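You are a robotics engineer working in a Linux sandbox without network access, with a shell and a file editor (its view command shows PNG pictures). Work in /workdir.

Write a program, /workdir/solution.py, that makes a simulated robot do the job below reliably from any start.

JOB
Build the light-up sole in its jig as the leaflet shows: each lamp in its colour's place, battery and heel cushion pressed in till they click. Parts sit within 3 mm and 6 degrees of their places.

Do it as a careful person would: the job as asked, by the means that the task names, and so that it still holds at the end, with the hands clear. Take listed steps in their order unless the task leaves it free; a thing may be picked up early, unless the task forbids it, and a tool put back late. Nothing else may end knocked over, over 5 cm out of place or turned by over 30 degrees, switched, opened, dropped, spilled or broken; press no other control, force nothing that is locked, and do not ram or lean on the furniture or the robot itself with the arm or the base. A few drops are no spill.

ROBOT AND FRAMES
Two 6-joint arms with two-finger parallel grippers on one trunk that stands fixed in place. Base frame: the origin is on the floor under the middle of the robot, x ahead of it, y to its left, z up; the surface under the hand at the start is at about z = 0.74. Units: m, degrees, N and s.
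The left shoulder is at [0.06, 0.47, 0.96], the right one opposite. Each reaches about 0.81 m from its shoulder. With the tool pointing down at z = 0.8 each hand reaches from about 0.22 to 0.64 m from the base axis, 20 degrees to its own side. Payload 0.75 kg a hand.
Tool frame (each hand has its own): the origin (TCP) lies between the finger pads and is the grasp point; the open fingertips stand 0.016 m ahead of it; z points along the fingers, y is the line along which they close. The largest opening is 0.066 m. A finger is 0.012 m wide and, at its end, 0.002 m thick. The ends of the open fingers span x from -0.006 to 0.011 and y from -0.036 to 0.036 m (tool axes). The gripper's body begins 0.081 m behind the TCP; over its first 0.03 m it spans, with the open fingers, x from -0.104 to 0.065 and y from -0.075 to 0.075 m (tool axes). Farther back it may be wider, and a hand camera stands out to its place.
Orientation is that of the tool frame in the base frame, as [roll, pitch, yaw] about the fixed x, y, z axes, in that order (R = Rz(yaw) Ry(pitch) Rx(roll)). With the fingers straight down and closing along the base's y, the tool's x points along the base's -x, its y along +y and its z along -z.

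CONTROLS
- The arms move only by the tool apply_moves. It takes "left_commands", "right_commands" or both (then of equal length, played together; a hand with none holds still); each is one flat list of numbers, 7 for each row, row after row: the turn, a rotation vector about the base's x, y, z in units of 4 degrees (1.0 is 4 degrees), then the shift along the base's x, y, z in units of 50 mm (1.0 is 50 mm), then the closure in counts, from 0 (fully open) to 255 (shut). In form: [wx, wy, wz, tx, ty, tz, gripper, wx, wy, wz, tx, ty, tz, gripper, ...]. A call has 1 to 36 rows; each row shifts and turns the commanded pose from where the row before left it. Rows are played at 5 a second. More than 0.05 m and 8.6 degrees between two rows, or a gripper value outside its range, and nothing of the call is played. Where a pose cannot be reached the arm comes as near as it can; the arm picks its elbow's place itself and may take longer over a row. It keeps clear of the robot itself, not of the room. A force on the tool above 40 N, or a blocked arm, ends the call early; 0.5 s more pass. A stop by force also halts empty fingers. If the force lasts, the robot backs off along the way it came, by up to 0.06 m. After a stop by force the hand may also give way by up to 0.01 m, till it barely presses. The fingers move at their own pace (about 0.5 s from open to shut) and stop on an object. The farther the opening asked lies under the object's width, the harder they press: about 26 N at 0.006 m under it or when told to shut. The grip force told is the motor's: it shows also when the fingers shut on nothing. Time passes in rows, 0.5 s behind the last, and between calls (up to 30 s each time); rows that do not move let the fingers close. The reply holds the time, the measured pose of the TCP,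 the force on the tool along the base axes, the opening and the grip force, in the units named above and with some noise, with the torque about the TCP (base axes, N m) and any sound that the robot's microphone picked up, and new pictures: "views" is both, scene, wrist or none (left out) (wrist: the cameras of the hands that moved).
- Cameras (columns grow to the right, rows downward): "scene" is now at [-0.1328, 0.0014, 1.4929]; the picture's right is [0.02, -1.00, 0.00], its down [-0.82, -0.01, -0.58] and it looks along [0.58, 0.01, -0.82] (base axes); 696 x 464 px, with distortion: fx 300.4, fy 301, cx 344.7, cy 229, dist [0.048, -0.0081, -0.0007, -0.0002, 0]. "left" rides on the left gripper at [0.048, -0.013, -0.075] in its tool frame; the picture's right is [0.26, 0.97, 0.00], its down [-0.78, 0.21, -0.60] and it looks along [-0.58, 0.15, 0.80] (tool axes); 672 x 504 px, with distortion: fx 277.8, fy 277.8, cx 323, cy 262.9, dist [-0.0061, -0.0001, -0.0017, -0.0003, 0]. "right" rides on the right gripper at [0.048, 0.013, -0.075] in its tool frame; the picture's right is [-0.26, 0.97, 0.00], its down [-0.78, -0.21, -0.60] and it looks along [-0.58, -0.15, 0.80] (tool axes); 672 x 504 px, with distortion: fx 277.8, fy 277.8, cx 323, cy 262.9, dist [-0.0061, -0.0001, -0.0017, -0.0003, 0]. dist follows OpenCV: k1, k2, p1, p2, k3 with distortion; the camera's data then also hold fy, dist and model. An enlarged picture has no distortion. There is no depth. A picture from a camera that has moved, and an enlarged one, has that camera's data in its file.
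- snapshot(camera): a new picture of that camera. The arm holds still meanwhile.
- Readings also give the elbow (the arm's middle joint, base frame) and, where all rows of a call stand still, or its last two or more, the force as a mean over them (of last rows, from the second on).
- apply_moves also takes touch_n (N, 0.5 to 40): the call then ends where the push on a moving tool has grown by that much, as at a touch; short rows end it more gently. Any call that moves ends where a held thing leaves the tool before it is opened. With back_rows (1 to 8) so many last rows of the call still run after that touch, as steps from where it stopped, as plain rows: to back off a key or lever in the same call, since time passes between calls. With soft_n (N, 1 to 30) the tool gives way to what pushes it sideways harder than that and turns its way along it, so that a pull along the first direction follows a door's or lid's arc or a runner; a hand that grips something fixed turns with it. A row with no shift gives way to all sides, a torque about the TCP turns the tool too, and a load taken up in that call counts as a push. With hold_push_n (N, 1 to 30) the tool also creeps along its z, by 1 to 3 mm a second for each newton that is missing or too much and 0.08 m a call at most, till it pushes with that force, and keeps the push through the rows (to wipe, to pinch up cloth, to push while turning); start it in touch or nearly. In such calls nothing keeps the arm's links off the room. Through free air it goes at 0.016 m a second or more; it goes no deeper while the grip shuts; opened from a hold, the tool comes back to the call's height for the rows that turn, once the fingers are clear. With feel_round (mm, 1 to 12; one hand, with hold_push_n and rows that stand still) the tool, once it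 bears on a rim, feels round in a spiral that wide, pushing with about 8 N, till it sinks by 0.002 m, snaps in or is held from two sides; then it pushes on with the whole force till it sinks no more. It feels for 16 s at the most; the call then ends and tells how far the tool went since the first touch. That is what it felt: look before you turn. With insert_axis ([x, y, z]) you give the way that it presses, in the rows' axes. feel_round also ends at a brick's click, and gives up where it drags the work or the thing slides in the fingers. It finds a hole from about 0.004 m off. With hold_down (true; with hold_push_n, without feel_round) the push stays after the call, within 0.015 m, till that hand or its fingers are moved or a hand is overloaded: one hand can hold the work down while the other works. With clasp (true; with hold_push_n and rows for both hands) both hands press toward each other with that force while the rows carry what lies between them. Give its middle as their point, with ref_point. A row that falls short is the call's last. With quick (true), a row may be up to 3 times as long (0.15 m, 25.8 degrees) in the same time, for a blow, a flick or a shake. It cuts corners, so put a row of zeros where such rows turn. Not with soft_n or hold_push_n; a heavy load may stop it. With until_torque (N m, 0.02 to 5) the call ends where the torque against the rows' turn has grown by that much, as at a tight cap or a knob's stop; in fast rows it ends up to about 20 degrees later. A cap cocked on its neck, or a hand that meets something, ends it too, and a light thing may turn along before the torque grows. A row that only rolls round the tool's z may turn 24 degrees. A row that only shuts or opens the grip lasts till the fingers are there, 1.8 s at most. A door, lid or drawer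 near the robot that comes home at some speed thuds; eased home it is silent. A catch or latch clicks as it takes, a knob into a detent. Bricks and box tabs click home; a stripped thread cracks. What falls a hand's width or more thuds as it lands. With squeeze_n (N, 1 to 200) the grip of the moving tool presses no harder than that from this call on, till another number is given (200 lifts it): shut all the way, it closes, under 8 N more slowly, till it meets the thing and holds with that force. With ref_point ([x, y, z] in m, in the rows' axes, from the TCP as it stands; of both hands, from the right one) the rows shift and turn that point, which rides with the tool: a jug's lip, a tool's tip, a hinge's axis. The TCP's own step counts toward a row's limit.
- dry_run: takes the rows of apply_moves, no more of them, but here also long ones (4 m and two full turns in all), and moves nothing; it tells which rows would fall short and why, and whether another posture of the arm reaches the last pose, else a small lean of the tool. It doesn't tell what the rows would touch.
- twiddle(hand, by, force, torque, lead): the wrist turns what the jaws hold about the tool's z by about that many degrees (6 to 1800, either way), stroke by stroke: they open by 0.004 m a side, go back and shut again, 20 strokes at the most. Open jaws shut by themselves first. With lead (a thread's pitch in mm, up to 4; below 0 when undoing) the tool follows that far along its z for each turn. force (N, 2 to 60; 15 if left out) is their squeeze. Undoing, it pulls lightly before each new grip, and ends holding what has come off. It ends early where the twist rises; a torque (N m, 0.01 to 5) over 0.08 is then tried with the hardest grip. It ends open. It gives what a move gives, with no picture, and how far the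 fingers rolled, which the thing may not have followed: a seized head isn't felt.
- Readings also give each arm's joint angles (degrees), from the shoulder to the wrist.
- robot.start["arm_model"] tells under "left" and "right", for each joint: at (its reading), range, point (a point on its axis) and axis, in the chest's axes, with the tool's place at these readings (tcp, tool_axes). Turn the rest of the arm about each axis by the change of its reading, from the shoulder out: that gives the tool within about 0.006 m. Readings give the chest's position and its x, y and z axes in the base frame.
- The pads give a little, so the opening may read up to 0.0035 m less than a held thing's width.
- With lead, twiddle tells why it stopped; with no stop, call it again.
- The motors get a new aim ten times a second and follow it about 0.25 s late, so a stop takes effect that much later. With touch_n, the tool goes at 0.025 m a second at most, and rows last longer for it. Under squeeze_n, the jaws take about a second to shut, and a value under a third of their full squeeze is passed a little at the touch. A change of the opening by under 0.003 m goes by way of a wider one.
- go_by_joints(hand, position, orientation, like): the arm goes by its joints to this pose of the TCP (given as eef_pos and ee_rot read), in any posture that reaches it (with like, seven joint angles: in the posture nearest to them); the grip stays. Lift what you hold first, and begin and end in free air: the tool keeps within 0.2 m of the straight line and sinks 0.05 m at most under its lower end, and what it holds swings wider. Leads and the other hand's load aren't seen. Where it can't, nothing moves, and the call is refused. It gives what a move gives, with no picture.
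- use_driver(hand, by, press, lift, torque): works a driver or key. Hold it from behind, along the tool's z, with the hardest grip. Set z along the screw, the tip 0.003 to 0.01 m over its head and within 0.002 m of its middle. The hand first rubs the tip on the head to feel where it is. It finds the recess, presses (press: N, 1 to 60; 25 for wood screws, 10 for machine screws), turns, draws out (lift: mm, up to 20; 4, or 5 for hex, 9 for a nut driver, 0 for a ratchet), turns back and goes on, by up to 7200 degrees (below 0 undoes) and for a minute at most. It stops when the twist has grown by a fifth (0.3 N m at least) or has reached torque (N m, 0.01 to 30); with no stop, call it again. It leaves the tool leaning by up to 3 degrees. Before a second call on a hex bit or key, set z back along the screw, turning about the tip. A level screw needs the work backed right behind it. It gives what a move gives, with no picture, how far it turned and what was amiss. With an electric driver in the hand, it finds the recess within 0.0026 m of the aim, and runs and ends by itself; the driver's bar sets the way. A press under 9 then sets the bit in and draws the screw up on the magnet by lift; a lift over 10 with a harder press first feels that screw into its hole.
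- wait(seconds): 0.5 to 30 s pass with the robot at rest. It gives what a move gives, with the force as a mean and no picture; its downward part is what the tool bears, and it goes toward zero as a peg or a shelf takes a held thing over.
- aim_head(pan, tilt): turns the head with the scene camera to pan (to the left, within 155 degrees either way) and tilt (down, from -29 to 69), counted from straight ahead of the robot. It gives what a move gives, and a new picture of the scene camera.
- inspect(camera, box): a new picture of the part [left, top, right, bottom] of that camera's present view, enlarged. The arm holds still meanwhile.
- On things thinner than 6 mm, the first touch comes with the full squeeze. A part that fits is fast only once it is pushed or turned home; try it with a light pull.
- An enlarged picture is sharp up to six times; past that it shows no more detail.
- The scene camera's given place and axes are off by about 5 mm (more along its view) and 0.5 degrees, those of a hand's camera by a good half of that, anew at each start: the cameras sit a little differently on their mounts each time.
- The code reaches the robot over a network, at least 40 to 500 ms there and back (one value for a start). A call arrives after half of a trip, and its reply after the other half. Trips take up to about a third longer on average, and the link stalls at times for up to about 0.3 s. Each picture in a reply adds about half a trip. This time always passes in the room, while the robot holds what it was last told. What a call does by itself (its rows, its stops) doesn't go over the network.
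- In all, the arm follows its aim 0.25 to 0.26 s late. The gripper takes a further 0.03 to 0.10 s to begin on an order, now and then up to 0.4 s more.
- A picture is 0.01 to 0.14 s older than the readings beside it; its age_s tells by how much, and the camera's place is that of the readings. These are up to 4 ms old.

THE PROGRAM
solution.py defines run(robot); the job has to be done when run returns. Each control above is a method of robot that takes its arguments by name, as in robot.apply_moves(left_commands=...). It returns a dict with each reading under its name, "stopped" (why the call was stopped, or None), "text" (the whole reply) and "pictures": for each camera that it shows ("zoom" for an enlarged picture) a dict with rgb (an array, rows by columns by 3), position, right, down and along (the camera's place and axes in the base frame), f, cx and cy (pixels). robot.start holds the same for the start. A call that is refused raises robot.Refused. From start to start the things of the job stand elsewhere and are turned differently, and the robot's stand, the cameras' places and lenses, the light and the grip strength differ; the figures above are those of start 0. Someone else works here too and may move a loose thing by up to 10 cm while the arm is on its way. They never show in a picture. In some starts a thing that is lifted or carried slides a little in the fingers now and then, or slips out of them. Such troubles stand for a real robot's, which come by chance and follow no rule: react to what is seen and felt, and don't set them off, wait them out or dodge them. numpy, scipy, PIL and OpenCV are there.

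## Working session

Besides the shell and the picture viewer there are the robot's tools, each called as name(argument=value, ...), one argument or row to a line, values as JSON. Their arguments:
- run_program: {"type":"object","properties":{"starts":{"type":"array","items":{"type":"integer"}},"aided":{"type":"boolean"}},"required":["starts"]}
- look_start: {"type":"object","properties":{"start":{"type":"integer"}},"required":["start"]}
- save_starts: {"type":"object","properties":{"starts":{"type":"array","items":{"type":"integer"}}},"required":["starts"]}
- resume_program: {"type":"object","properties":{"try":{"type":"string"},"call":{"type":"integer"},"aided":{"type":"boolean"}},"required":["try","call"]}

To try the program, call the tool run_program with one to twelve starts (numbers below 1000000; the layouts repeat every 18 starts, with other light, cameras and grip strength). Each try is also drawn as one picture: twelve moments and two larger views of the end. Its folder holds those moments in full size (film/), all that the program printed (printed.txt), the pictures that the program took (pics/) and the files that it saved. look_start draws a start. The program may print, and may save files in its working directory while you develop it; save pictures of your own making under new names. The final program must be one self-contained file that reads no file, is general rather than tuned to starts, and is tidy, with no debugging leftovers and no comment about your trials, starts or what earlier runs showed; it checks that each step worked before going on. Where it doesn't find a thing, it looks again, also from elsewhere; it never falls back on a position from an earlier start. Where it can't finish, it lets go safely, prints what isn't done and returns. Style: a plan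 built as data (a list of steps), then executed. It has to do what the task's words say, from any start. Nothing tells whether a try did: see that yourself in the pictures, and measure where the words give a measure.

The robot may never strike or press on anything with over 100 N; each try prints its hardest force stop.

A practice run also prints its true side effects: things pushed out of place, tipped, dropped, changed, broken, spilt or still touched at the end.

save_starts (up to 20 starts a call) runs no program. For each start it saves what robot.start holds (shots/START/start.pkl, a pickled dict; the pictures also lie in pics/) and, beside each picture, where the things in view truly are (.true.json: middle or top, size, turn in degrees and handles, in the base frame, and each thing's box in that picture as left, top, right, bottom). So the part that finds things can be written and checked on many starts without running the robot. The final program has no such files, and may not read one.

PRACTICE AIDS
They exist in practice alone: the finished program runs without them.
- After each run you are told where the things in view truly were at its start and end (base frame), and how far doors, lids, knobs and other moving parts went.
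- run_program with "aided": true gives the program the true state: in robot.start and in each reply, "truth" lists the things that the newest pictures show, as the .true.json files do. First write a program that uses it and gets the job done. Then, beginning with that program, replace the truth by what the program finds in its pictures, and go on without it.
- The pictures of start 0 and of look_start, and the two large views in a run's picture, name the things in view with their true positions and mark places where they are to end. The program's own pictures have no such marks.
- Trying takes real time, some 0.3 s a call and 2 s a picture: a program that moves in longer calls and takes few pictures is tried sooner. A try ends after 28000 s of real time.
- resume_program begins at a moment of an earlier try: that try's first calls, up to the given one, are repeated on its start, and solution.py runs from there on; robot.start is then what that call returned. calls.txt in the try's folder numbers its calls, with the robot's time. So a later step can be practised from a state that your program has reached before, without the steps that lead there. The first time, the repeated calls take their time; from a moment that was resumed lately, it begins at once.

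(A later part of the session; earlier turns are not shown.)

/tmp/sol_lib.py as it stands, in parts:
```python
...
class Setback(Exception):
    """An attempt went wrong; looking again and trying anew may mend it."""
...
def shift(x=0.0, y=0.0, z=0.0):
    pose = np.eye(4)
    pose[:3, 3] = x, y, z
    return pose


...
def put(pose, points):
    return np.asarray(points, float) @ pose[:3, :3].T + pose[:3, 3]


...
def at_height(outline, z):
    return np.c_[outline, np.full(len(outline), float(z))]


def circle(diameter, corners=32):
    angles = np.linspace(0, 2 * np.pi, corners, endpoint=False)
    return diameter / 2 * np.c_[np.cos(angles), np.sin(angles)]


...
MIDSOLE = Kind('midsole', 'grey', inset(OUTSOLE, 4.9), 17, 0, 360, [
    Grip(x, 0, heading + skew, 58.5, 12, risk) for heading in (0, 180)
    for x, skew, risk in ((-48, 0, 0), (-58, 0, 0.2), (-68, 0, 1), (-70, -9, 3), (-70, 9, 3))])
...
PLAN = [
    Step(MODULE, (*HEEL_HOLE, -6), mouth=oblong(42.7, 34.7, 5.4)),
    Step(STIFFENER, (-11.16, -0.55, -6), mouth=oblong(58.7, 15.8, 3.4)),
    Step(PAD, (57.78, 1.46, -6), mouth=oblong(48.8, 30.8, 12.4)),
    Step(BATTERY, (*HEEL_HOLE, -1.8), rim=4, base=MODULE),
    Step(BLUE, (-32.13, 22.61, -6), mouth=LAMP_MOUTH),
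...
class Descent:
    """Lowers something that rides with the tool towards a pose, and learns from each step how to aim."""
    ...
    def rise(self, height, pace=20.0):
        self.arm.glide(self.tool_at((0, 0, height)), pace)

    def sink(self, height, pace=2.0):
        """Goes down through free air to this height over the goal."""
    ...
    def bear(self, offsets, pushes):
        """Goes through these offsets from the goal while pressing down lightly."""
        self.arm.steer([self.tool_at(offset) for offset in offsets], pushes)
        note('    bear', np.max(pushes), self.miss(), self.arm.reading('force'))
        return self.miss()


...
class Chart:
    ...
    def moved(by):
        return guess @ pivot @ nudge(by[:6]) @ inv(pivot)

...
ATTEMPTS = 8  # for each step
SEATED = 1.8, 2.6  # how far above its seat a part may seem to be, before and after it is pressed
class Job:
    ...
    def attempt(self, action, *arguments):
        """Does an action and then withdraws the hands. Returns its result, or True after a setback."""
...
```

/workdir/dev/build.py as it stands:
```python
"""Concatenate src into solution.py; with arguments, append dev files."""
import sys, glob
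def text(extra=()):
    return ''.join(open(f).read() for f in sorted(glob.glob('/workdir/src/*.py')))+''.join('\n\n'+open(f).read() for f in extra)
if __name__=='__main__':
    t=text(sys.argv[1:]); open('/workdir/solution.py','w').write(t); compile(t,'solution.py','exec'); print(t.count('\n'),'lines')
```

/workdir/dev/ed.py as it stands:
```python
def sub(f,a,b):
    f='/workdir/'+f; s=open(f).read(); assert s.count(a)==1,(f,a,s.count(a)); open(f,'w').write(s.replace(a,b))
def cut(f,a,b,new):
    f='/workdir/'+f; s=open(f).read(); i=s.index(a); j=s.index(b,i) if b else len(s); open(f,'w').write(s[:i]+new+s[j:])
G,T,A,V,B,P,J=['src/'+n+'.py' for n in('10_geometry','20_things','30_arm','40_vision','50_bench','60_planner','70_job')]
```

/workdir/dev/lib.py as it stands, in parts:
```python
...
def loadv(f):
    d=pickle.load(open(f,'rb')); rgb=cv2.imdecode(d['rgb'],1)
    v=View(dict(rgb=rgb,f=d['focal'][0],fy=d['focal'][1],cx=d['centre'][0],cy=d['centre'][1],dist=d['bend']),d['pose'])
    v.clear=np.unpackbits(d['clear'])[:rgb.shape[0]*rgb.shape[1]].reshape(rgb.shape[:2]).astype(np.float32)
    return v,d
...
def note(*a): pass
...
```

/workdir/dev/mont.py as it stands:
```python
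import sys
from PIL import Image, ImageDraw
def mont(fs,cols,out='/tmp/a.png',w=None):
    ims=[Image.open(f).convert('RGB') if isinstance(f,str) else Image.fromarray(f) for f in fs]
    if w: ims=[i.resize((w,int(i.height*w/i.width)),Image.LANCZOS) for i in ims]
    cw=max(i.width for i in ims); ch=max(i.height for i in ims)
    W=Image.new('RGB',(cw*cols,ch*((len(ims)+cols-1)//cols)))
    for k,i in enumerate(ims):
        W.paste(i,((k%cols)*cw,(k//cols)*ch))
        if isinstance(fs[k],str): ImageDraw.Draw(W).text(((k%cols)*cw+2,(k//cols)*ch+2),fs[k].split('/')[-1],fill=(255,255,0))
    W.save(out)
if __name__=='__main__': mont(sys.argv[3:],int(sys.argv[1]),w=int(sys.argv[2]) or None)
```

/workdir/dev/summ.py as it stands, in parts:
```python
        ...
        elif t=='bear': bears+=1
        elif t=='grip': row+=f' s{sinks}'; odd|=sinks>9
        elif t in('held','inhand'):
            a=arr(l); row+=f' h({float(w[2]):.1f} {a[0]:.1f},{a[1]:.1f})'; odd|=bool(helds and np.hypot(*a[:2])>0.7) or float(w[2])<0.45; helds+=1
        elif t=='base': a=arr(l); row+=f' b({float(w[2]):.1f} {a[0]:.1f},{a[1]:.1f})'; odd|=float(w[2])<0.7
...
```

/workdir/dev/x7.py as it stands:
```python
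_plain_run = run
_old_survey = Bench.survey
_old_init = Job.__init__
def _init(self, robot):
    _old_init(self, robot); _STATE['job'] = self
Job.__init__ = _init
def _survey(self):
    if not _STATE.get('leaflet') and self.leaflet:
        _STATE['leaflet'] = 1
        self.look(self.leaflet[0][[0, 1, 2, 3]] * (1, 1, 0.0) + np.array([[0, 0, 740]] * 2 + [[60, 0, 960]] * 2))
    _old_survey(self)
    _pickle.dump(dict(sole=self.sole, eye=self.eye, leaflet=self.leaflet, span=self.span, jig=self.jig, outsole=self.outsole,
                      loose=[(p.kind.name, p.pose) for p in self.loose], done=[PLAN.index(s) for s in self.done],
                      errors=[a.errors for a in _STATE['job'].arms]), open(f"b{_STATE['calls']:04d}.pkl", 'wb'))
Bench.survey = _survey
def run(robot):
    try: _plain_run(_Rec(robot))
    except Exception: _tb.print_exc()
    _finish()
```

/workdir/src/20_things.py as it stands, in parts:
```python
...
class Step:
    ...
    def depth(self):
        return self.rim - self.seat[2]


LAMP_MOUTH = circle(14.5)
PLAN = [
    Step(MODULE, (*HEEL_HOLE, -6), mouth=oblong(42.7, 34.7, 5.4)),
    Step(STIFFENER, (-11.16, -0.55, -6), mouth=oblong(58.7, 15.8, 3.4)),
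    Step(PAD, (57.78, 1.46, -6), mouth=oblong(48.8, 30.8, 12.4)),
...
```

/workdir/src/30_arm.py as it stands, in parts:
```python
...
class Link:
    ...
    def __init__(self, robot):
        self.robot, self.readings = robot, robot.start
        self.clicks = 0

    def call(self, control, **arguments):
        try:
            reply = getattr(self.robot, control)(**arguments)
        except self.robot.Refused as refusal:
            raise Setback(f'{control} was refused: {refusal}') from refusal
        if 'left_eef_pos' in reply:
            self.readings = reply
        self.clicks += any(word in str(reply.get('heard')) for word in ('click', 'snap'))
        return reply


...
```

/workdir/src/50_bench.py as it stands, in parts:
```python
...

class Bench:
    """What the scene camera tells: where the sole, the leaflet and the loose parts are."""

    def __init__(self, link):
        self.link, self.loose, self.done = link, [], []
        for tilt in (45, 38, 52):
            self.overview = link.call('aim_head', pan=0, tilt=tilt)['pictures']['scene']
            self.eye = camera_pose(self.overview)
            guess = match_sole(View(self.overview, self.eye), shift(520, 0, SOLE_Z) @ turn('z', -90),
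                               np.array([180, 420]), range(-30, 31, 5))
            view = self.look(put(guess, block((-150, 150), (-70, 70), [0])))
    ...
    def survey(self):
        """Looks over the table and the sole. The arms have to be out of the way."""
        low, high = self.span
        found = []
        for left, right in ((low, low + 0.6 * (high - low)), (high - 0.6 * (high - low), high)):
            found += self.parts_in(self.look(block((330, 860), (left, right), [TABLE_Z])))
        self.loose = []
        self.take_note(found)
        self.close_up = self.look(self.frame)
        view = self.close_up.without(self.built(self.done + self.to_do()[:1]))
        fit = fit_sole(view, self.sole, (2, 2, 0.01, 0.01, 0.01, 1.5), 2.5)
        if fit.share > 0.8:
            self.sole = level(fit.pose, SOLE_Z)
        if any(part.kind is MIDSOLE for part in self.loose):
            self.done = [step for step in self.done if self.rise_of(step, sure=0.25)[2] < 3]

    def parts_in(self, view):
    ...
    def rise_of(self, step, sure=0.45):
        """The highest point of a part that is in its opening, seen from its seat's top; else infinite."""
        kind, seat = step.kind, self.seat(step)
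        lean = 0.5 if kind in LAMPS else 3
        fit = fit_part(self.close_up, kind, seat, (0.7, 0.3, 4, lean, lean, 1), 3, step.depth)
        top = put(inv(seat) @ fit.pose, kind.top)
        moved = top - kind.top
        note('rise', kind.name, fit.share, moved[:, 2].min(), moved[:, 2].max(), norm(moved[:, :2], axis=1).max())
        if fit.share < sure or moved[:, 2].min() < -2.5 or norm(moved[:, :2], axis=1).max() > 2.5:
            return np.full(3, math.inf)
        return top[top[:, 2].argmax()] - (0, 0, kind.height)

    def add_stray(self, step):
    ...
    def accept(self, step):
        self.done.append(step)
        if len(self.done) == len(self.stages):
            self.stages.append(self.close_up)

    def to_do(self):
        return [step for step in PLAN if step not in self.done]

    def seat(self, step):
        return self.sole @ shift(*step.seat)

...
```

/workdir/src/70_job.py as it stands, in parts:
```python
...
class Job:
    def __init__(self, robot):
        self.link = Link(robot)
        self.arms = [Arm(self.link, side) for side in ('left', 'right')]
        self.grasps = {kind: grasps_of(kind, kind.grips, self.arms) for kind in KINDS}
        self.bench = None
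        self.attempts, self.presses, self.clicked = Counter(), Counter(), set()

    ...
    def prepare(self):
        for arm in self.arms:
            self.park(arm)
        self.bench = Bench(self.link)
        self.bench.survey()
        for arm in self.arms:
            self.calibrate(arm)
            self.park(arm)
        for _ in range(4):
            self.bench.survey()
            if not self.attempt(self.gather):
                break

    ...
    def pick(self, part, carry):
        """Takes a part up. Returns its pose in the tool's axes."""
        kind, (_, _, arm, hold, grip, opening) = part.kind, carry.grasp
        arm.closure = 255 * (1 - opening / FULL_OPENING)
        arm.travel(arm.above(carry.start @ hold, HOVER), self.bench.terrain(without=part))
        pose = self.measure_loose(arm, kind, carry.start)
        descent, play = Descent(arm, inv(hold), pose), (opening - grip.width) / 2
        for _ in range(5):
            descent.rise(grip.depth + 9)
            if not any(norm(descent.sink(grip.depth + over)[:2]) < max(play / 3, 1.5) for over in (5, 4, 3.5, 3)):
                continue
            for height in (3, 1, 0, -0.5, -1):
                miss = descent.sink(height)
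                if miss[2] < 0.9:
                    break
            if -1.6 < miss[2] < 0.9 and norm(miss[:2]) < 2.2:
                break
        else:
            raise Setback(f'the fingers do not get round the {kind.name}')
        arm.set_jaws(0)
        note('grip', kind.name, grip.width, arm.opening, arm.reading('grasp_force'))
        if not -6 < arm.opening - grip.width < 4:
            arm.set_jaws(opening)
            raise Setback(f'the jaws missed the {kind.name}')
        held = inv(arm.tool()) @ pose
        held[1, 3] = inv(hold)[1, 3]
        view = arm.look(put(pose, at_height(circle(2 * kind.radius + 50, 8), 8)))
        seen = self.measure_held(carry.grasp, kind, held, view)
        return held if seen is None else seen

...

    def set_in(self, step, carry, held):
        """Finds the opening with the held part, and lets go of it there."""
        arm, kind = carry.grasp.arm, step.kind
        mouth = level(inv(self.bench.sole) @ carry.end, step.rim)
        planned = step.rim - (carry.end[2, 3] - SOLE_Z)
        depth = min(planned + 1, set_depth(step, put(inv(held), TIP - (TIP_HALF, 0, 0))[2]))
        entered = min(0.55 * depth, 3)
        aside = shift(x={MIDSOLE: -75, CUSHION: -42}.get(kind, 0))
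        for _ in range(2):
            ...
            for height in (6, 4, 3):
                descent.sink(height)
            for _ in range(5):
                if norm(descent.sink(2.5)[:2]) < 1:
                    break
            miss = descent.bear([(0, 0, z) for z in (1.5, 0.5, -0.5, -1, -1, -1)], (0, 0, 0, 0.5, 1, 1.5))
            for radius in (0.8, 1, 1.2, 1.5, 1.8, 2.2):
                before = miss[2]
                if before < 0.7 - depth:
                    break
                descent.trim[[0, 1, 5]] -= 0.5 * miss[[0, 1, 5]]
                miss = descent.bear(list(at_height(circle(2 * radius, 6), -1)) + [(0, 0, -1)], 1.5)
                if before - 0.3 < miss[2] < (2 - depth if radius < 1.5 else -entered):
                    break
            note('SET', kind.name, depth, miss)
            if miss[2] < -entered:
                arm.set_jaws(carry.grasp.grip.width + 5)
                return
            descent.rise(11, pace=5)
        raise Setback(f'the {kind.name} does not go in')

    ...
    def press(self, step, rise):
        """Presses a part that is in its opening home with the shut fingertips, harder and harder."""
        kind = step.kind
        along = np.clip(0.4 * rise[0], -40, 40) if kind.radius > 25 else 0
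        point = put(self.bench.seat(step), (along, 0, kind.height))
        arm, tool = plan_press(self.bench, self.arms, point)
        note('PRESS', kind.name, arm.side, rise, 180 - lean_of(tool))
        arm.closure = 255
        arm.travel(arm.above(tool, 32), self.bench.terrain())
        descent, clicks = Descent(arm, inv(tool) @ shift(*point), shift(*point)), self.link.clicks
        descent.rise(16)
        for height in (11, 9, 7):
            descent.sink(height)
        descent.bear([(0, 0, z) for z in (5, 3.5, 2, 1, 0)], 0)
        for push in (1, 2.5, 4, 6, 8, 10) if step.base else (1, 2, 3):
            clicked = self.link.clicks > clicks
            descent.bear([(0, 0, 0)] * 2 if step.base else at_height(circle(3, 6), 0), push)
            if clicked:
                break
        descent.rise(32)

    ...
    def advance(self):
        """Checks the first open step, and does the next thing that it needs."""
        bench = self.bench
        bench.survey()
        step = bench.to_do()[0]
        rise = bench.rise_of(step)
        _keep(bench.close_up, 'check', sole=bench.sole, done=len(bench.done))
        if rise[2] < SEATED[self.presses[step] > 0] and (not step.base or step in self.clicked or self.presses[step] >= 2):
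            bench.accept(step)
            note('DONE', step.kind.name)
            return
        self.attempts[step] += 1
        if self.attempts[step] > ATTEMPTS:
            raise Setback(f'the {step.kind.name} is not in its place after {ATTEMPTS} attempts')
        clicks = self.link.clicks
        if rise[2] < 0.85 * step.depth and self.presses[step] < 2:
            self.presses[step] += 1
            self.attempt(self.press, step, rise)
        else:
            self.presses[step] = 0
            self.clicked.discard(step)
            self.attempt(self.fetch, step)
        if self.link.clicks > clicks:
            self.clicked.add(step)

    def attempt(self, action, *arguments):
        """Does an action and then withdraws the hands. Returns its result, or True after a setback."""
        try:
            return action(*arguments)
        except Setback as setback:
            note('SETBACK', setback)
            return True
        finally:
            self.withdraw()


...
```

```bash
cd /workdir && cat runs/0*/notes.txt | grep HEARD | cut -d' ' -f3- | sort | uniq -c; grep -H "HEARD pop" runs/0*/notes.txt; python3 - <<'E'
import pickle
L=pickle.load(open('/workdir/runs/025_start47/log.pkl','rb'))
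for n,name,k,r in L:
    if n in(493,494,495,496): print(n,name,r.get('heard'),'|',r['text'][:60].replace('\n',' '),[l for l in r['text'].split('\n') if 'heard' in l or 'sound' in l])
E
grep -h -B3 -A3 "HEARD snap" runs/025_start3[079]/notes.txt | cut -c1-130 | head -60
```

```text
      1 pop
     59 snap
runs/025_start47/notes.txt:[494] HEARD pop
493 apply_moves snap | t: 1035.8 left_eef_pos: [0.5512, 0.0562, 0.7903] left_ee_rot ['heard: snap']
494 apply_moves pop | t: 1038.2 left_eef_pos: [0.5512, 0.0564, 0.7901] left_ee_rot ['heard: pop']
495 apply_moves None | t: 1040.3 left_eef_pos: [0.5515, 0.0564, 0.7905] left_ee_rot []
496 apply_moves None | t: 1042.3 left_eef_pos: [0.5526, 0.0579, 0.8083] left_ee_rot []
[188]     sink 2.5 [ 0.58 -0.9   3.16  0.01  0.12  0.15] [ 0.37  1.1  -0.82  0.14  0.81  0.03]
[189]     sink 2.5 [ 0.5   1.84 -0.95  0.35  0.16  0.18] [ 0.28  1.27 -0.39 -0.17  0.54  0.24]
[190]     sink 2.5 [ 0.1   2.13 -1.65  0.4   0.24  0.19] [ 0.21  1.4  -0.37 -0.15  0.49  0.28]
[191] HEARD snap
[191]     sink 2.5 [ 0.33  1.7  -3.06  0.3   0.06 -0.06] [-0.07  1.47  0.03 -0.3  -0.2   0.34]
[192]     sink 2.5 [ 0.14  1.61 -3.09  0.39 -0.02 -0.19] [-0.13  1.65 -0.02 -0.4  -0.36  0.22]
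[193]     bear 1.5 [-0.08  1.77 -3.13  0.05 -0.3  -0.28] [ 6.  -3.2  2.6]
--
[496]     bear 1.5 [ 0.59 -0.22 -2.4   0.09  0.28  0.06] [ 5.  -4.1  6.5]
[497]     bear 1.5 [-0.41  0.6  -4.97  0.08  0.34  0.15] [ 7.2 -5.1  5.2]
[497] SET heel cushion 4.0 [-0.41  0.6  -4.97  0.08  0.34  0.15]
[498] HEARD snap
[503] rise heel cushion 1.0 0.25 0.58 0.12
[503] DONE heel cushion
--
[202]     sink 9 [ 0.41  0.48 10.05 -0.17 -0.06  0.08] [-0.2   0.29  0.57  0.09 -0.06  0.09]
[203]     sink 7 [ 0.08  0.88  7.8  -0.08  0.07  0.09] [-0.25  0.26  0.61  0.09  0.08  0.11]
[204]     bear 0 [ 0.56  0.03  1.39 -0.14 -0.03  0.1 ] [-2.1  0.1  4.4]
[205] HEARD snap
[205]     bear 1 [ 0.63 -0.1  -0.1  -0.06 -0.23  0.13] [-1.1  1.9  6.2]
[206]     bear 2.5 [ 0.78 -0.26 -0.25 -0.11 -0.34 -0.15] [12.2 -9.5  8.3]
[212] rise flasher module 1.0 -0.77 0.1 0.33
--
[548]     sink 9 [-0.39  0.82  6.29  0.31  0.06  0.27] [-0.13  0.91 -0.09 -0.25  0.41  0.37]
[549]     sink 7 [-0.89  0.55  5.07  0.29  0.17 -0.03] [-0.14  0.89 -0.09 -0.14  0.49  0.17]
[550]     bear 0 [ 0.04 -0.3   1.96 -0.02 -0.2  -0.16] [ 2.9 -1.7  5. ]
[551] HEARD snap
[551]     bear 1 [ 0.15 -0.39  0.79 -0.07 -0.28 -0.19] [11.5 -7.6  7.3]
[552]     bear 2.5 [ 0.15 -0.37  0.7  -0.03 -0.32 -0.15] [-11.6  11.4   7.2]
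[558] rise heel cushion 1.0 -1.7 -1.58 0.09
--
[187]     sink 9 [-2.05  1.1   8.27  0.04  0.36  0.11] [-0.02 -0.17  1.85  0.18 -0.42  0.05]
[188]     sink 7 [-0.54  0.15  5.3  -0.05  0.27  0.12] [ 0.03 -0.    1.75  0.19 -0.62  0.1 ]
[189]     bear 0 [ 0.35 -0.47  0.87 -0.14  0.22  0.07] [-8.2  5.   3.1]
[190] HEARD snap
[190]     bear 1 [ 0.97 -0.36 -0.07 -0.07 -0.07 -0.32] [-1.1  1.2  3.5]
[191]     bear 2.5 [ 0.93 -0.23 -0.67 -0.05 -0.07 -0.31] [10.4 -7.2  8.2]
[197] rise flasher module 1.0 -0.46 0.02 0.34
--
[493]     sink 11 [-2.08  2.15 10.16 -0.25 -0.03  0.1 ] [-0.17 -0.84  3.2   0.13 -1.58  0.16]
[494]     sink 9 [-1.55  1.62  5.71 -0.2   0.08  0.1 ] [-0.18 -0.77  3.57  0.14 -1.9   0.24]
[495]     sink 7 [-1.77  0.9   5.65 -0.24  0.06  0.12] [-0.13 -1.06  3.94  0.13 -2.    0.37]
[496] HEARD snap
[496]     bear 0 [-0.91 -0.01  0.44 -0.26  0.01  0.09] [-19.5  15.7   4.7]
[497]     bear 1 [-0.71 -0.22  0.22 -0.24 -0.01 -0.21] [-20.7  17.3   6. ]
[503] rise heel cushion 1.0 -1.84 -1.46 0.45
```

```bash
cd /workdir/dev && python3 - <<'E'
from lib import *
v,d=loadv('/workdir/runs/025_start47/v0448_left.pkl'); t=d['tool']; print('finger dir',t[:3,2],'closing',t[:3,1],'moved',np.array([243.25-292.12,106.71-82.15])/54.7)
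L=pickle.load(open('/workdir/runs/025_start47/log.pkl','rb'))
for n,name,k,r in L:
    if 448<=n<=456 and 'left_opening' in r: print(n,name,r['t'],r['left_eef_pos'],r['left_opening'],r['left_force'],r.get('heard'))
import re
for f in sorted(glob.glob('/workdir/runs/02[125]*/notes.txt')):
    ls=open(f).read().split('\n')
    for i,l in enumerate(ls):
        if 'grip heel' in l: print(f[14:26],l.split()[-2:],re.findall(r'\[([^\[\]]*)\]',ls[i-1])[1].split()[:3],end=' | ')
E
```

```text
finger dir [-0.07 -0.42 -0.9 ] closing [-0.99  0.17 -0.  ] moved [-0.89  0.45]
449 apply_moves 939.2 [0.3044, 0.0793, 0.7743] 0.0437 [-1.0, 0.9, -1.7] None
450 apply_moves 941.0 [0.3029, 0.0796, 0.7706] 0.0437 [-1.0, 2.4, 4.0] None
451 apply_moves 943.1 [0.3027, 0.0797, 0.7622] 0.0437 [-1.7, 2.8, 4.1] None
452 apply_moves 944.4 [0.3025, 0.0801, 0.7584] 0.0437 [-2.8, 4.6, 4.3] None
453 apply_moves 945.5 [0.3027, 0.0798, 0.7579] 0.0437 [-2.4, 3.2, 5.1] None
454 apply_moves 947.3 [0.3025, 0.0796, 0.7576] 0.0002 [-4.1, 4.9, 3.8] None
455 apply_moves 949.5 [0.3025, 0.0794, 0.7577] 0.0431 [-1.2, 0.0, 0.3] None
456 apply_moves 951.6 [0.3056, 0.0795, 0.8178] 0.0431 [0.0, 0.5, -0.5] None
021_start13/ ['28.7', '20.2'] ['0.26', '1.25', '0.73'] | 021_start18/ ['28.2', '27.6'] ['-1.87', '0.94', '-1.31'] | 021_start19/ ['28.2', '33.7'] ['-1.53', '0.94', '-0.2'] | 021_start27/ ['28.2', '32.9'] ['-0.02', '0.02', '0.05'] | 021_start29/ ['28.6', '21.0'] ['0.6', '1.65', '0.41'] | 022_start20/ ['28.7', '33.4'] ['-0.56', '1.67', '-0.'] | 022_start22/ ['28.9', '21.0'] ['-0.08', '0.33', '-1.01'] | 022_start26/ ['28.1', '33.3'] ['-1.1', '-0.18', '-0.07'] | 022_start32/ ['28.5', '27.4'] ['-1.05', '0.54', '0.45'] | 022_start34/ ['28.4', '32.3'] ['0.96', '0.03', '-0.03'] | 022_start35/ ['28.4', '32.7'] ['-0.36', '-0.39',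 '0.36'] | 025_start18/ ['28.2', '27.9'] ['0.76', '-1.23', '-0.05'] | 025_start24/ ['28.7', '29.4'] ['-1.44', '0.02', '-1.01'] | 025_start28/ ['28.5', '23.8'] ['-0.81', '0.51', '-0.7'] | 025_start30/ ['28.5', '25.5'] ['0.13', '0.25', '-0.11'] | 025_start30/ ['28.8', '25.1'] ['0.11', '0.92', '-1.12'] | 025_start30/ ['28.4', '25.0'] ['-0.75', '-0.23', '0.16'] | 025_start31/ ['28.3', '23.1'] ['0.2', '-0.58', '-0.33'] | 025_start33/ ['28.5', '22.9'] ['-1.27', '-1.05', '-0.07'] | 025_start37/ ['28.4', '33.4'] ['-0.54', '0.28', '0.37'] | 025_start39/ ['28.7', '28.8'] ['-1.1', '0.14', '-0.74'] | 025_start45/ ['28.4', '30.8'] ['-0.5', '0.3', '0.44'] | 025_start47/ ['0.2', '22.1'] ['0.66', '0.05', '0.7'] | 025_start47/ ['28.3', '28.0'] ['-0.2', '0.34', '0.11'] | 
```

```bash
cd /workdir/dev && python3 - <<'E'
from ed import *
sub(A,"        self.clicks = 0\n","        self.catches = 0  # how many have been heard to take, and not to let go again\n")
sub(A,"""        self.clicks += any(word in str(reply.get('heard')) for word in ('click', 'snap'))
""","""        heard = str(reply.get('heard'))
        self.catches += heard.count('snap') + heard.count('click') - heard.count('pop')
""")
sub(T,"""        return self.rim - self.seat[2]
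""","""        return self.rim - self.seat[2]

    @property
    def catches(self):
        \"\"\"How many parts have clicked in once this step is done.\"\"\"
        return sum(step.base is not None for step in PLAN[:PLAN.index(self) + 1])
""")
sub(J,"self.attempts, self.presses, self.clicked = Counter(), Counter(), set()","self.attempts, self.presses = Counter(), Counter()")
sub(J,"""            for _ in range(5):
                if norm(descent.sink(2.5)[:2]) < 1:
                    break
""","""            for _ in range(5):
                miss = descent.sink(2.5)
                if norm(miss[:2]) < 1.2 or miss[2] < 0.5:
                    break
""")
sub(J,"                if before < 0.7 - depth:\n","                if before < 0.7 - depth or self.has_clicked(step):\n")
sub(J,"            if miss[2] < -entered:\n","            if miss[2] < -entered or self.has_clicked(step):\n")
sub(J,"""    def set_in(self""","""    def has_clicked(self, step):
        return step.base is not None and self.link.catches >= step.catches

    def set_in(self""")
sub(J,"""        along = np.clip(0.4 * rise[0], -40, 40) if kind.radius > 25 else 0
        point = put(self.bench.seat(step), (along, 0, kind.height))
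""","""        towards_high_side = 0.4 * rise.where if kind.radius > 25 and rise.high - rise.low > 1.5 else (0, 0)
        point = put(self.bench.seat(step), (*towards_high_side, kind.height))
""")
sub(J,"descent, clicks = Descent(arm, inv(tool) @ shift(*point), shift(*point)), self.link.clicks","descent = Descent(arm, inv(tool) @ shift(*point), shift(*point))")
sub(J,"""            clicked = self.link.clicks > clicks
            descent.bear([(0, 0, 0)] * 2 if step.base else at_height(circle(3, 6), 0), push)
            if clicked:
                break
""","""            if self.has_clicked(step):
                break
            descent.bear([(0, 0, 0)] * 2 if step.base else at_height(circle(3, 6), 0), push)
""")
cut(J,"        if rise[2] < SEATED","    def attempt","""        presses = self.presses[step]
        if rise.high < SEATED[presses > 0] and (not step.base or self.has_clicked(step) or presses >= 2):
            bench.accept(step)
            self.link.catches = max(self.link.catches, step.catches * bool(step.base))
            note('DONE', step.kind.name)
            return
        self.attempts[step] += 1
        if self.attempts[step] > ATTEMPTS:
            raise Setback(f'the {step.kind.name} is not in its place after {ATTEMPTS} attempts')
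        if rise.low < step.depth - 0.8 and presses < 2:
            self.presses[step] += 1
            self.attempt(self.press, step, rise)
        else:
            self.presses[step] = 0
            self.attempt(self.fetch, step)

""")
sub(J,"""        bench.survey()
        step = bench.to_do()[0]
""","""        bench.survey()
        if not any(step.kind is MIDSOLE for step in bench.done) and any(part.kind is MIDSOLE for part in bench.loose):
            bench.done = [step for step in bench.done
                          if bench.rise_of(step, sure=0.25).high < 3 and (not step.base or self.has_clicked(step))]
        step = bench.to_do()[0]
""")
sub(B,"""        if any(part.kind is MIDSOLE for part in self.loose):
            self.done = [step for step in self.done if self.rise_of(step, sure=0.25)[2] < 3]
""","")
sub(B,'''"""The highest point of a part that is in its opening, seen from its seat's top; else infinite."""''','''"""How far a part that is in its opening stands above its seat; infinitely far if it is not there."""''')
sub(B,"""            return np.full(3, math.inf)
        return top[top[:, 2].argmax()] - (0, 0, kind.height)
""","""            return Rise(math.inf, math.inf, None)
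        return Rise(moved[:, 2].min(), moved[:, 2].max(), top[top[:, 2].argmax(), :2])
""")
sub(B,"""

class Bench:""","""Rise = namedtuple('Rise', 'low high where')  # of a part's lowest and highest corner, and where the highest is


class Bench:""")
E
grep -n "ROBOT_STAND =" -A3 ../src/50_bench.py; grep -h "rise midsole" ../runs/025*/notes.txt | awk '$5>-3 && $4>0.45' | head -40
```

```text
29:ROBOT_STAND = block((-300, 185), (-800, 800), (TABLE_Z, 835))
30-Rise = namedtuple('Rise', 'low high where')  # of a part's lowest and highest corner, and where the highest is
31-
32-
[483] rise midsole 0.97 -0.2 0.25 0.79
[467] rise midsole 0.97 -1.33 -0.16 1.15
[488] rise midsole 0.97 -0.17 0.33 1.23
[436] rise midsole 0.97 -0.72 0.03 0.89
[477] rise midsole 0.97 0.16 0.74 0.31
[478] rise midsole 0.97 -0.53 0.06 1.28
[513] rise midsole 0.97 -0.67 -0.25 0.98
[457] rise midsole 0.97 -0.57 -0.2 1.53
[482] rise midsole 0.97 -1.01 -0.12 1.68
[443] rise midsole 0.97 -0.48 -0.05 1.49
```

```bash
cd /workdir/dev && python3 - <<'E'
from ed import *
sub(J,"self.link.catches = max(self.link.catches, step.catches * bool(step.base))","self.link.catches = step.catches if step.base else min(self.link.catches, step.catches)")
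sub(J,"if not any(step.kind is MIDSOLE for step in bench.done) and any(part.kind is MIDSOLE for part in bench.loose):","if any(part.kind is MIDSOLE for part in bench.loose):")
sub('dev/summ.py',"odd|=bool(helds and np.hypot(*a[:2])>0.7) or float(w[2])<0.45","odd|=bool(helds and np.hypot(*a[:2])>0.8) or float(w[2])<0.3")
sub('dev/summ.py',"odd|=sinks>9","odd|=sinks>11")
E
cd .. && python3 dev/build.py dev/hook.py dev/x7.py && cd dev && time python3 t14.py 0 7 | cut -c1-200
```

```text
1661 lines
0 (12): flaL1 stiL5 forL6R3 batL1 redR7L5 redL6 redR15* redL1 redL1 redR2 midR7L4* heeL1 11
7 (12): flaL1 stiL2 forL4R1 batL1 redL2 redR4L1 redR4 redL1 redL1 redR1 midR3L0 heeL1 4
real	0m16.441s
user	0m16.442s
sys	0m0.105s
```

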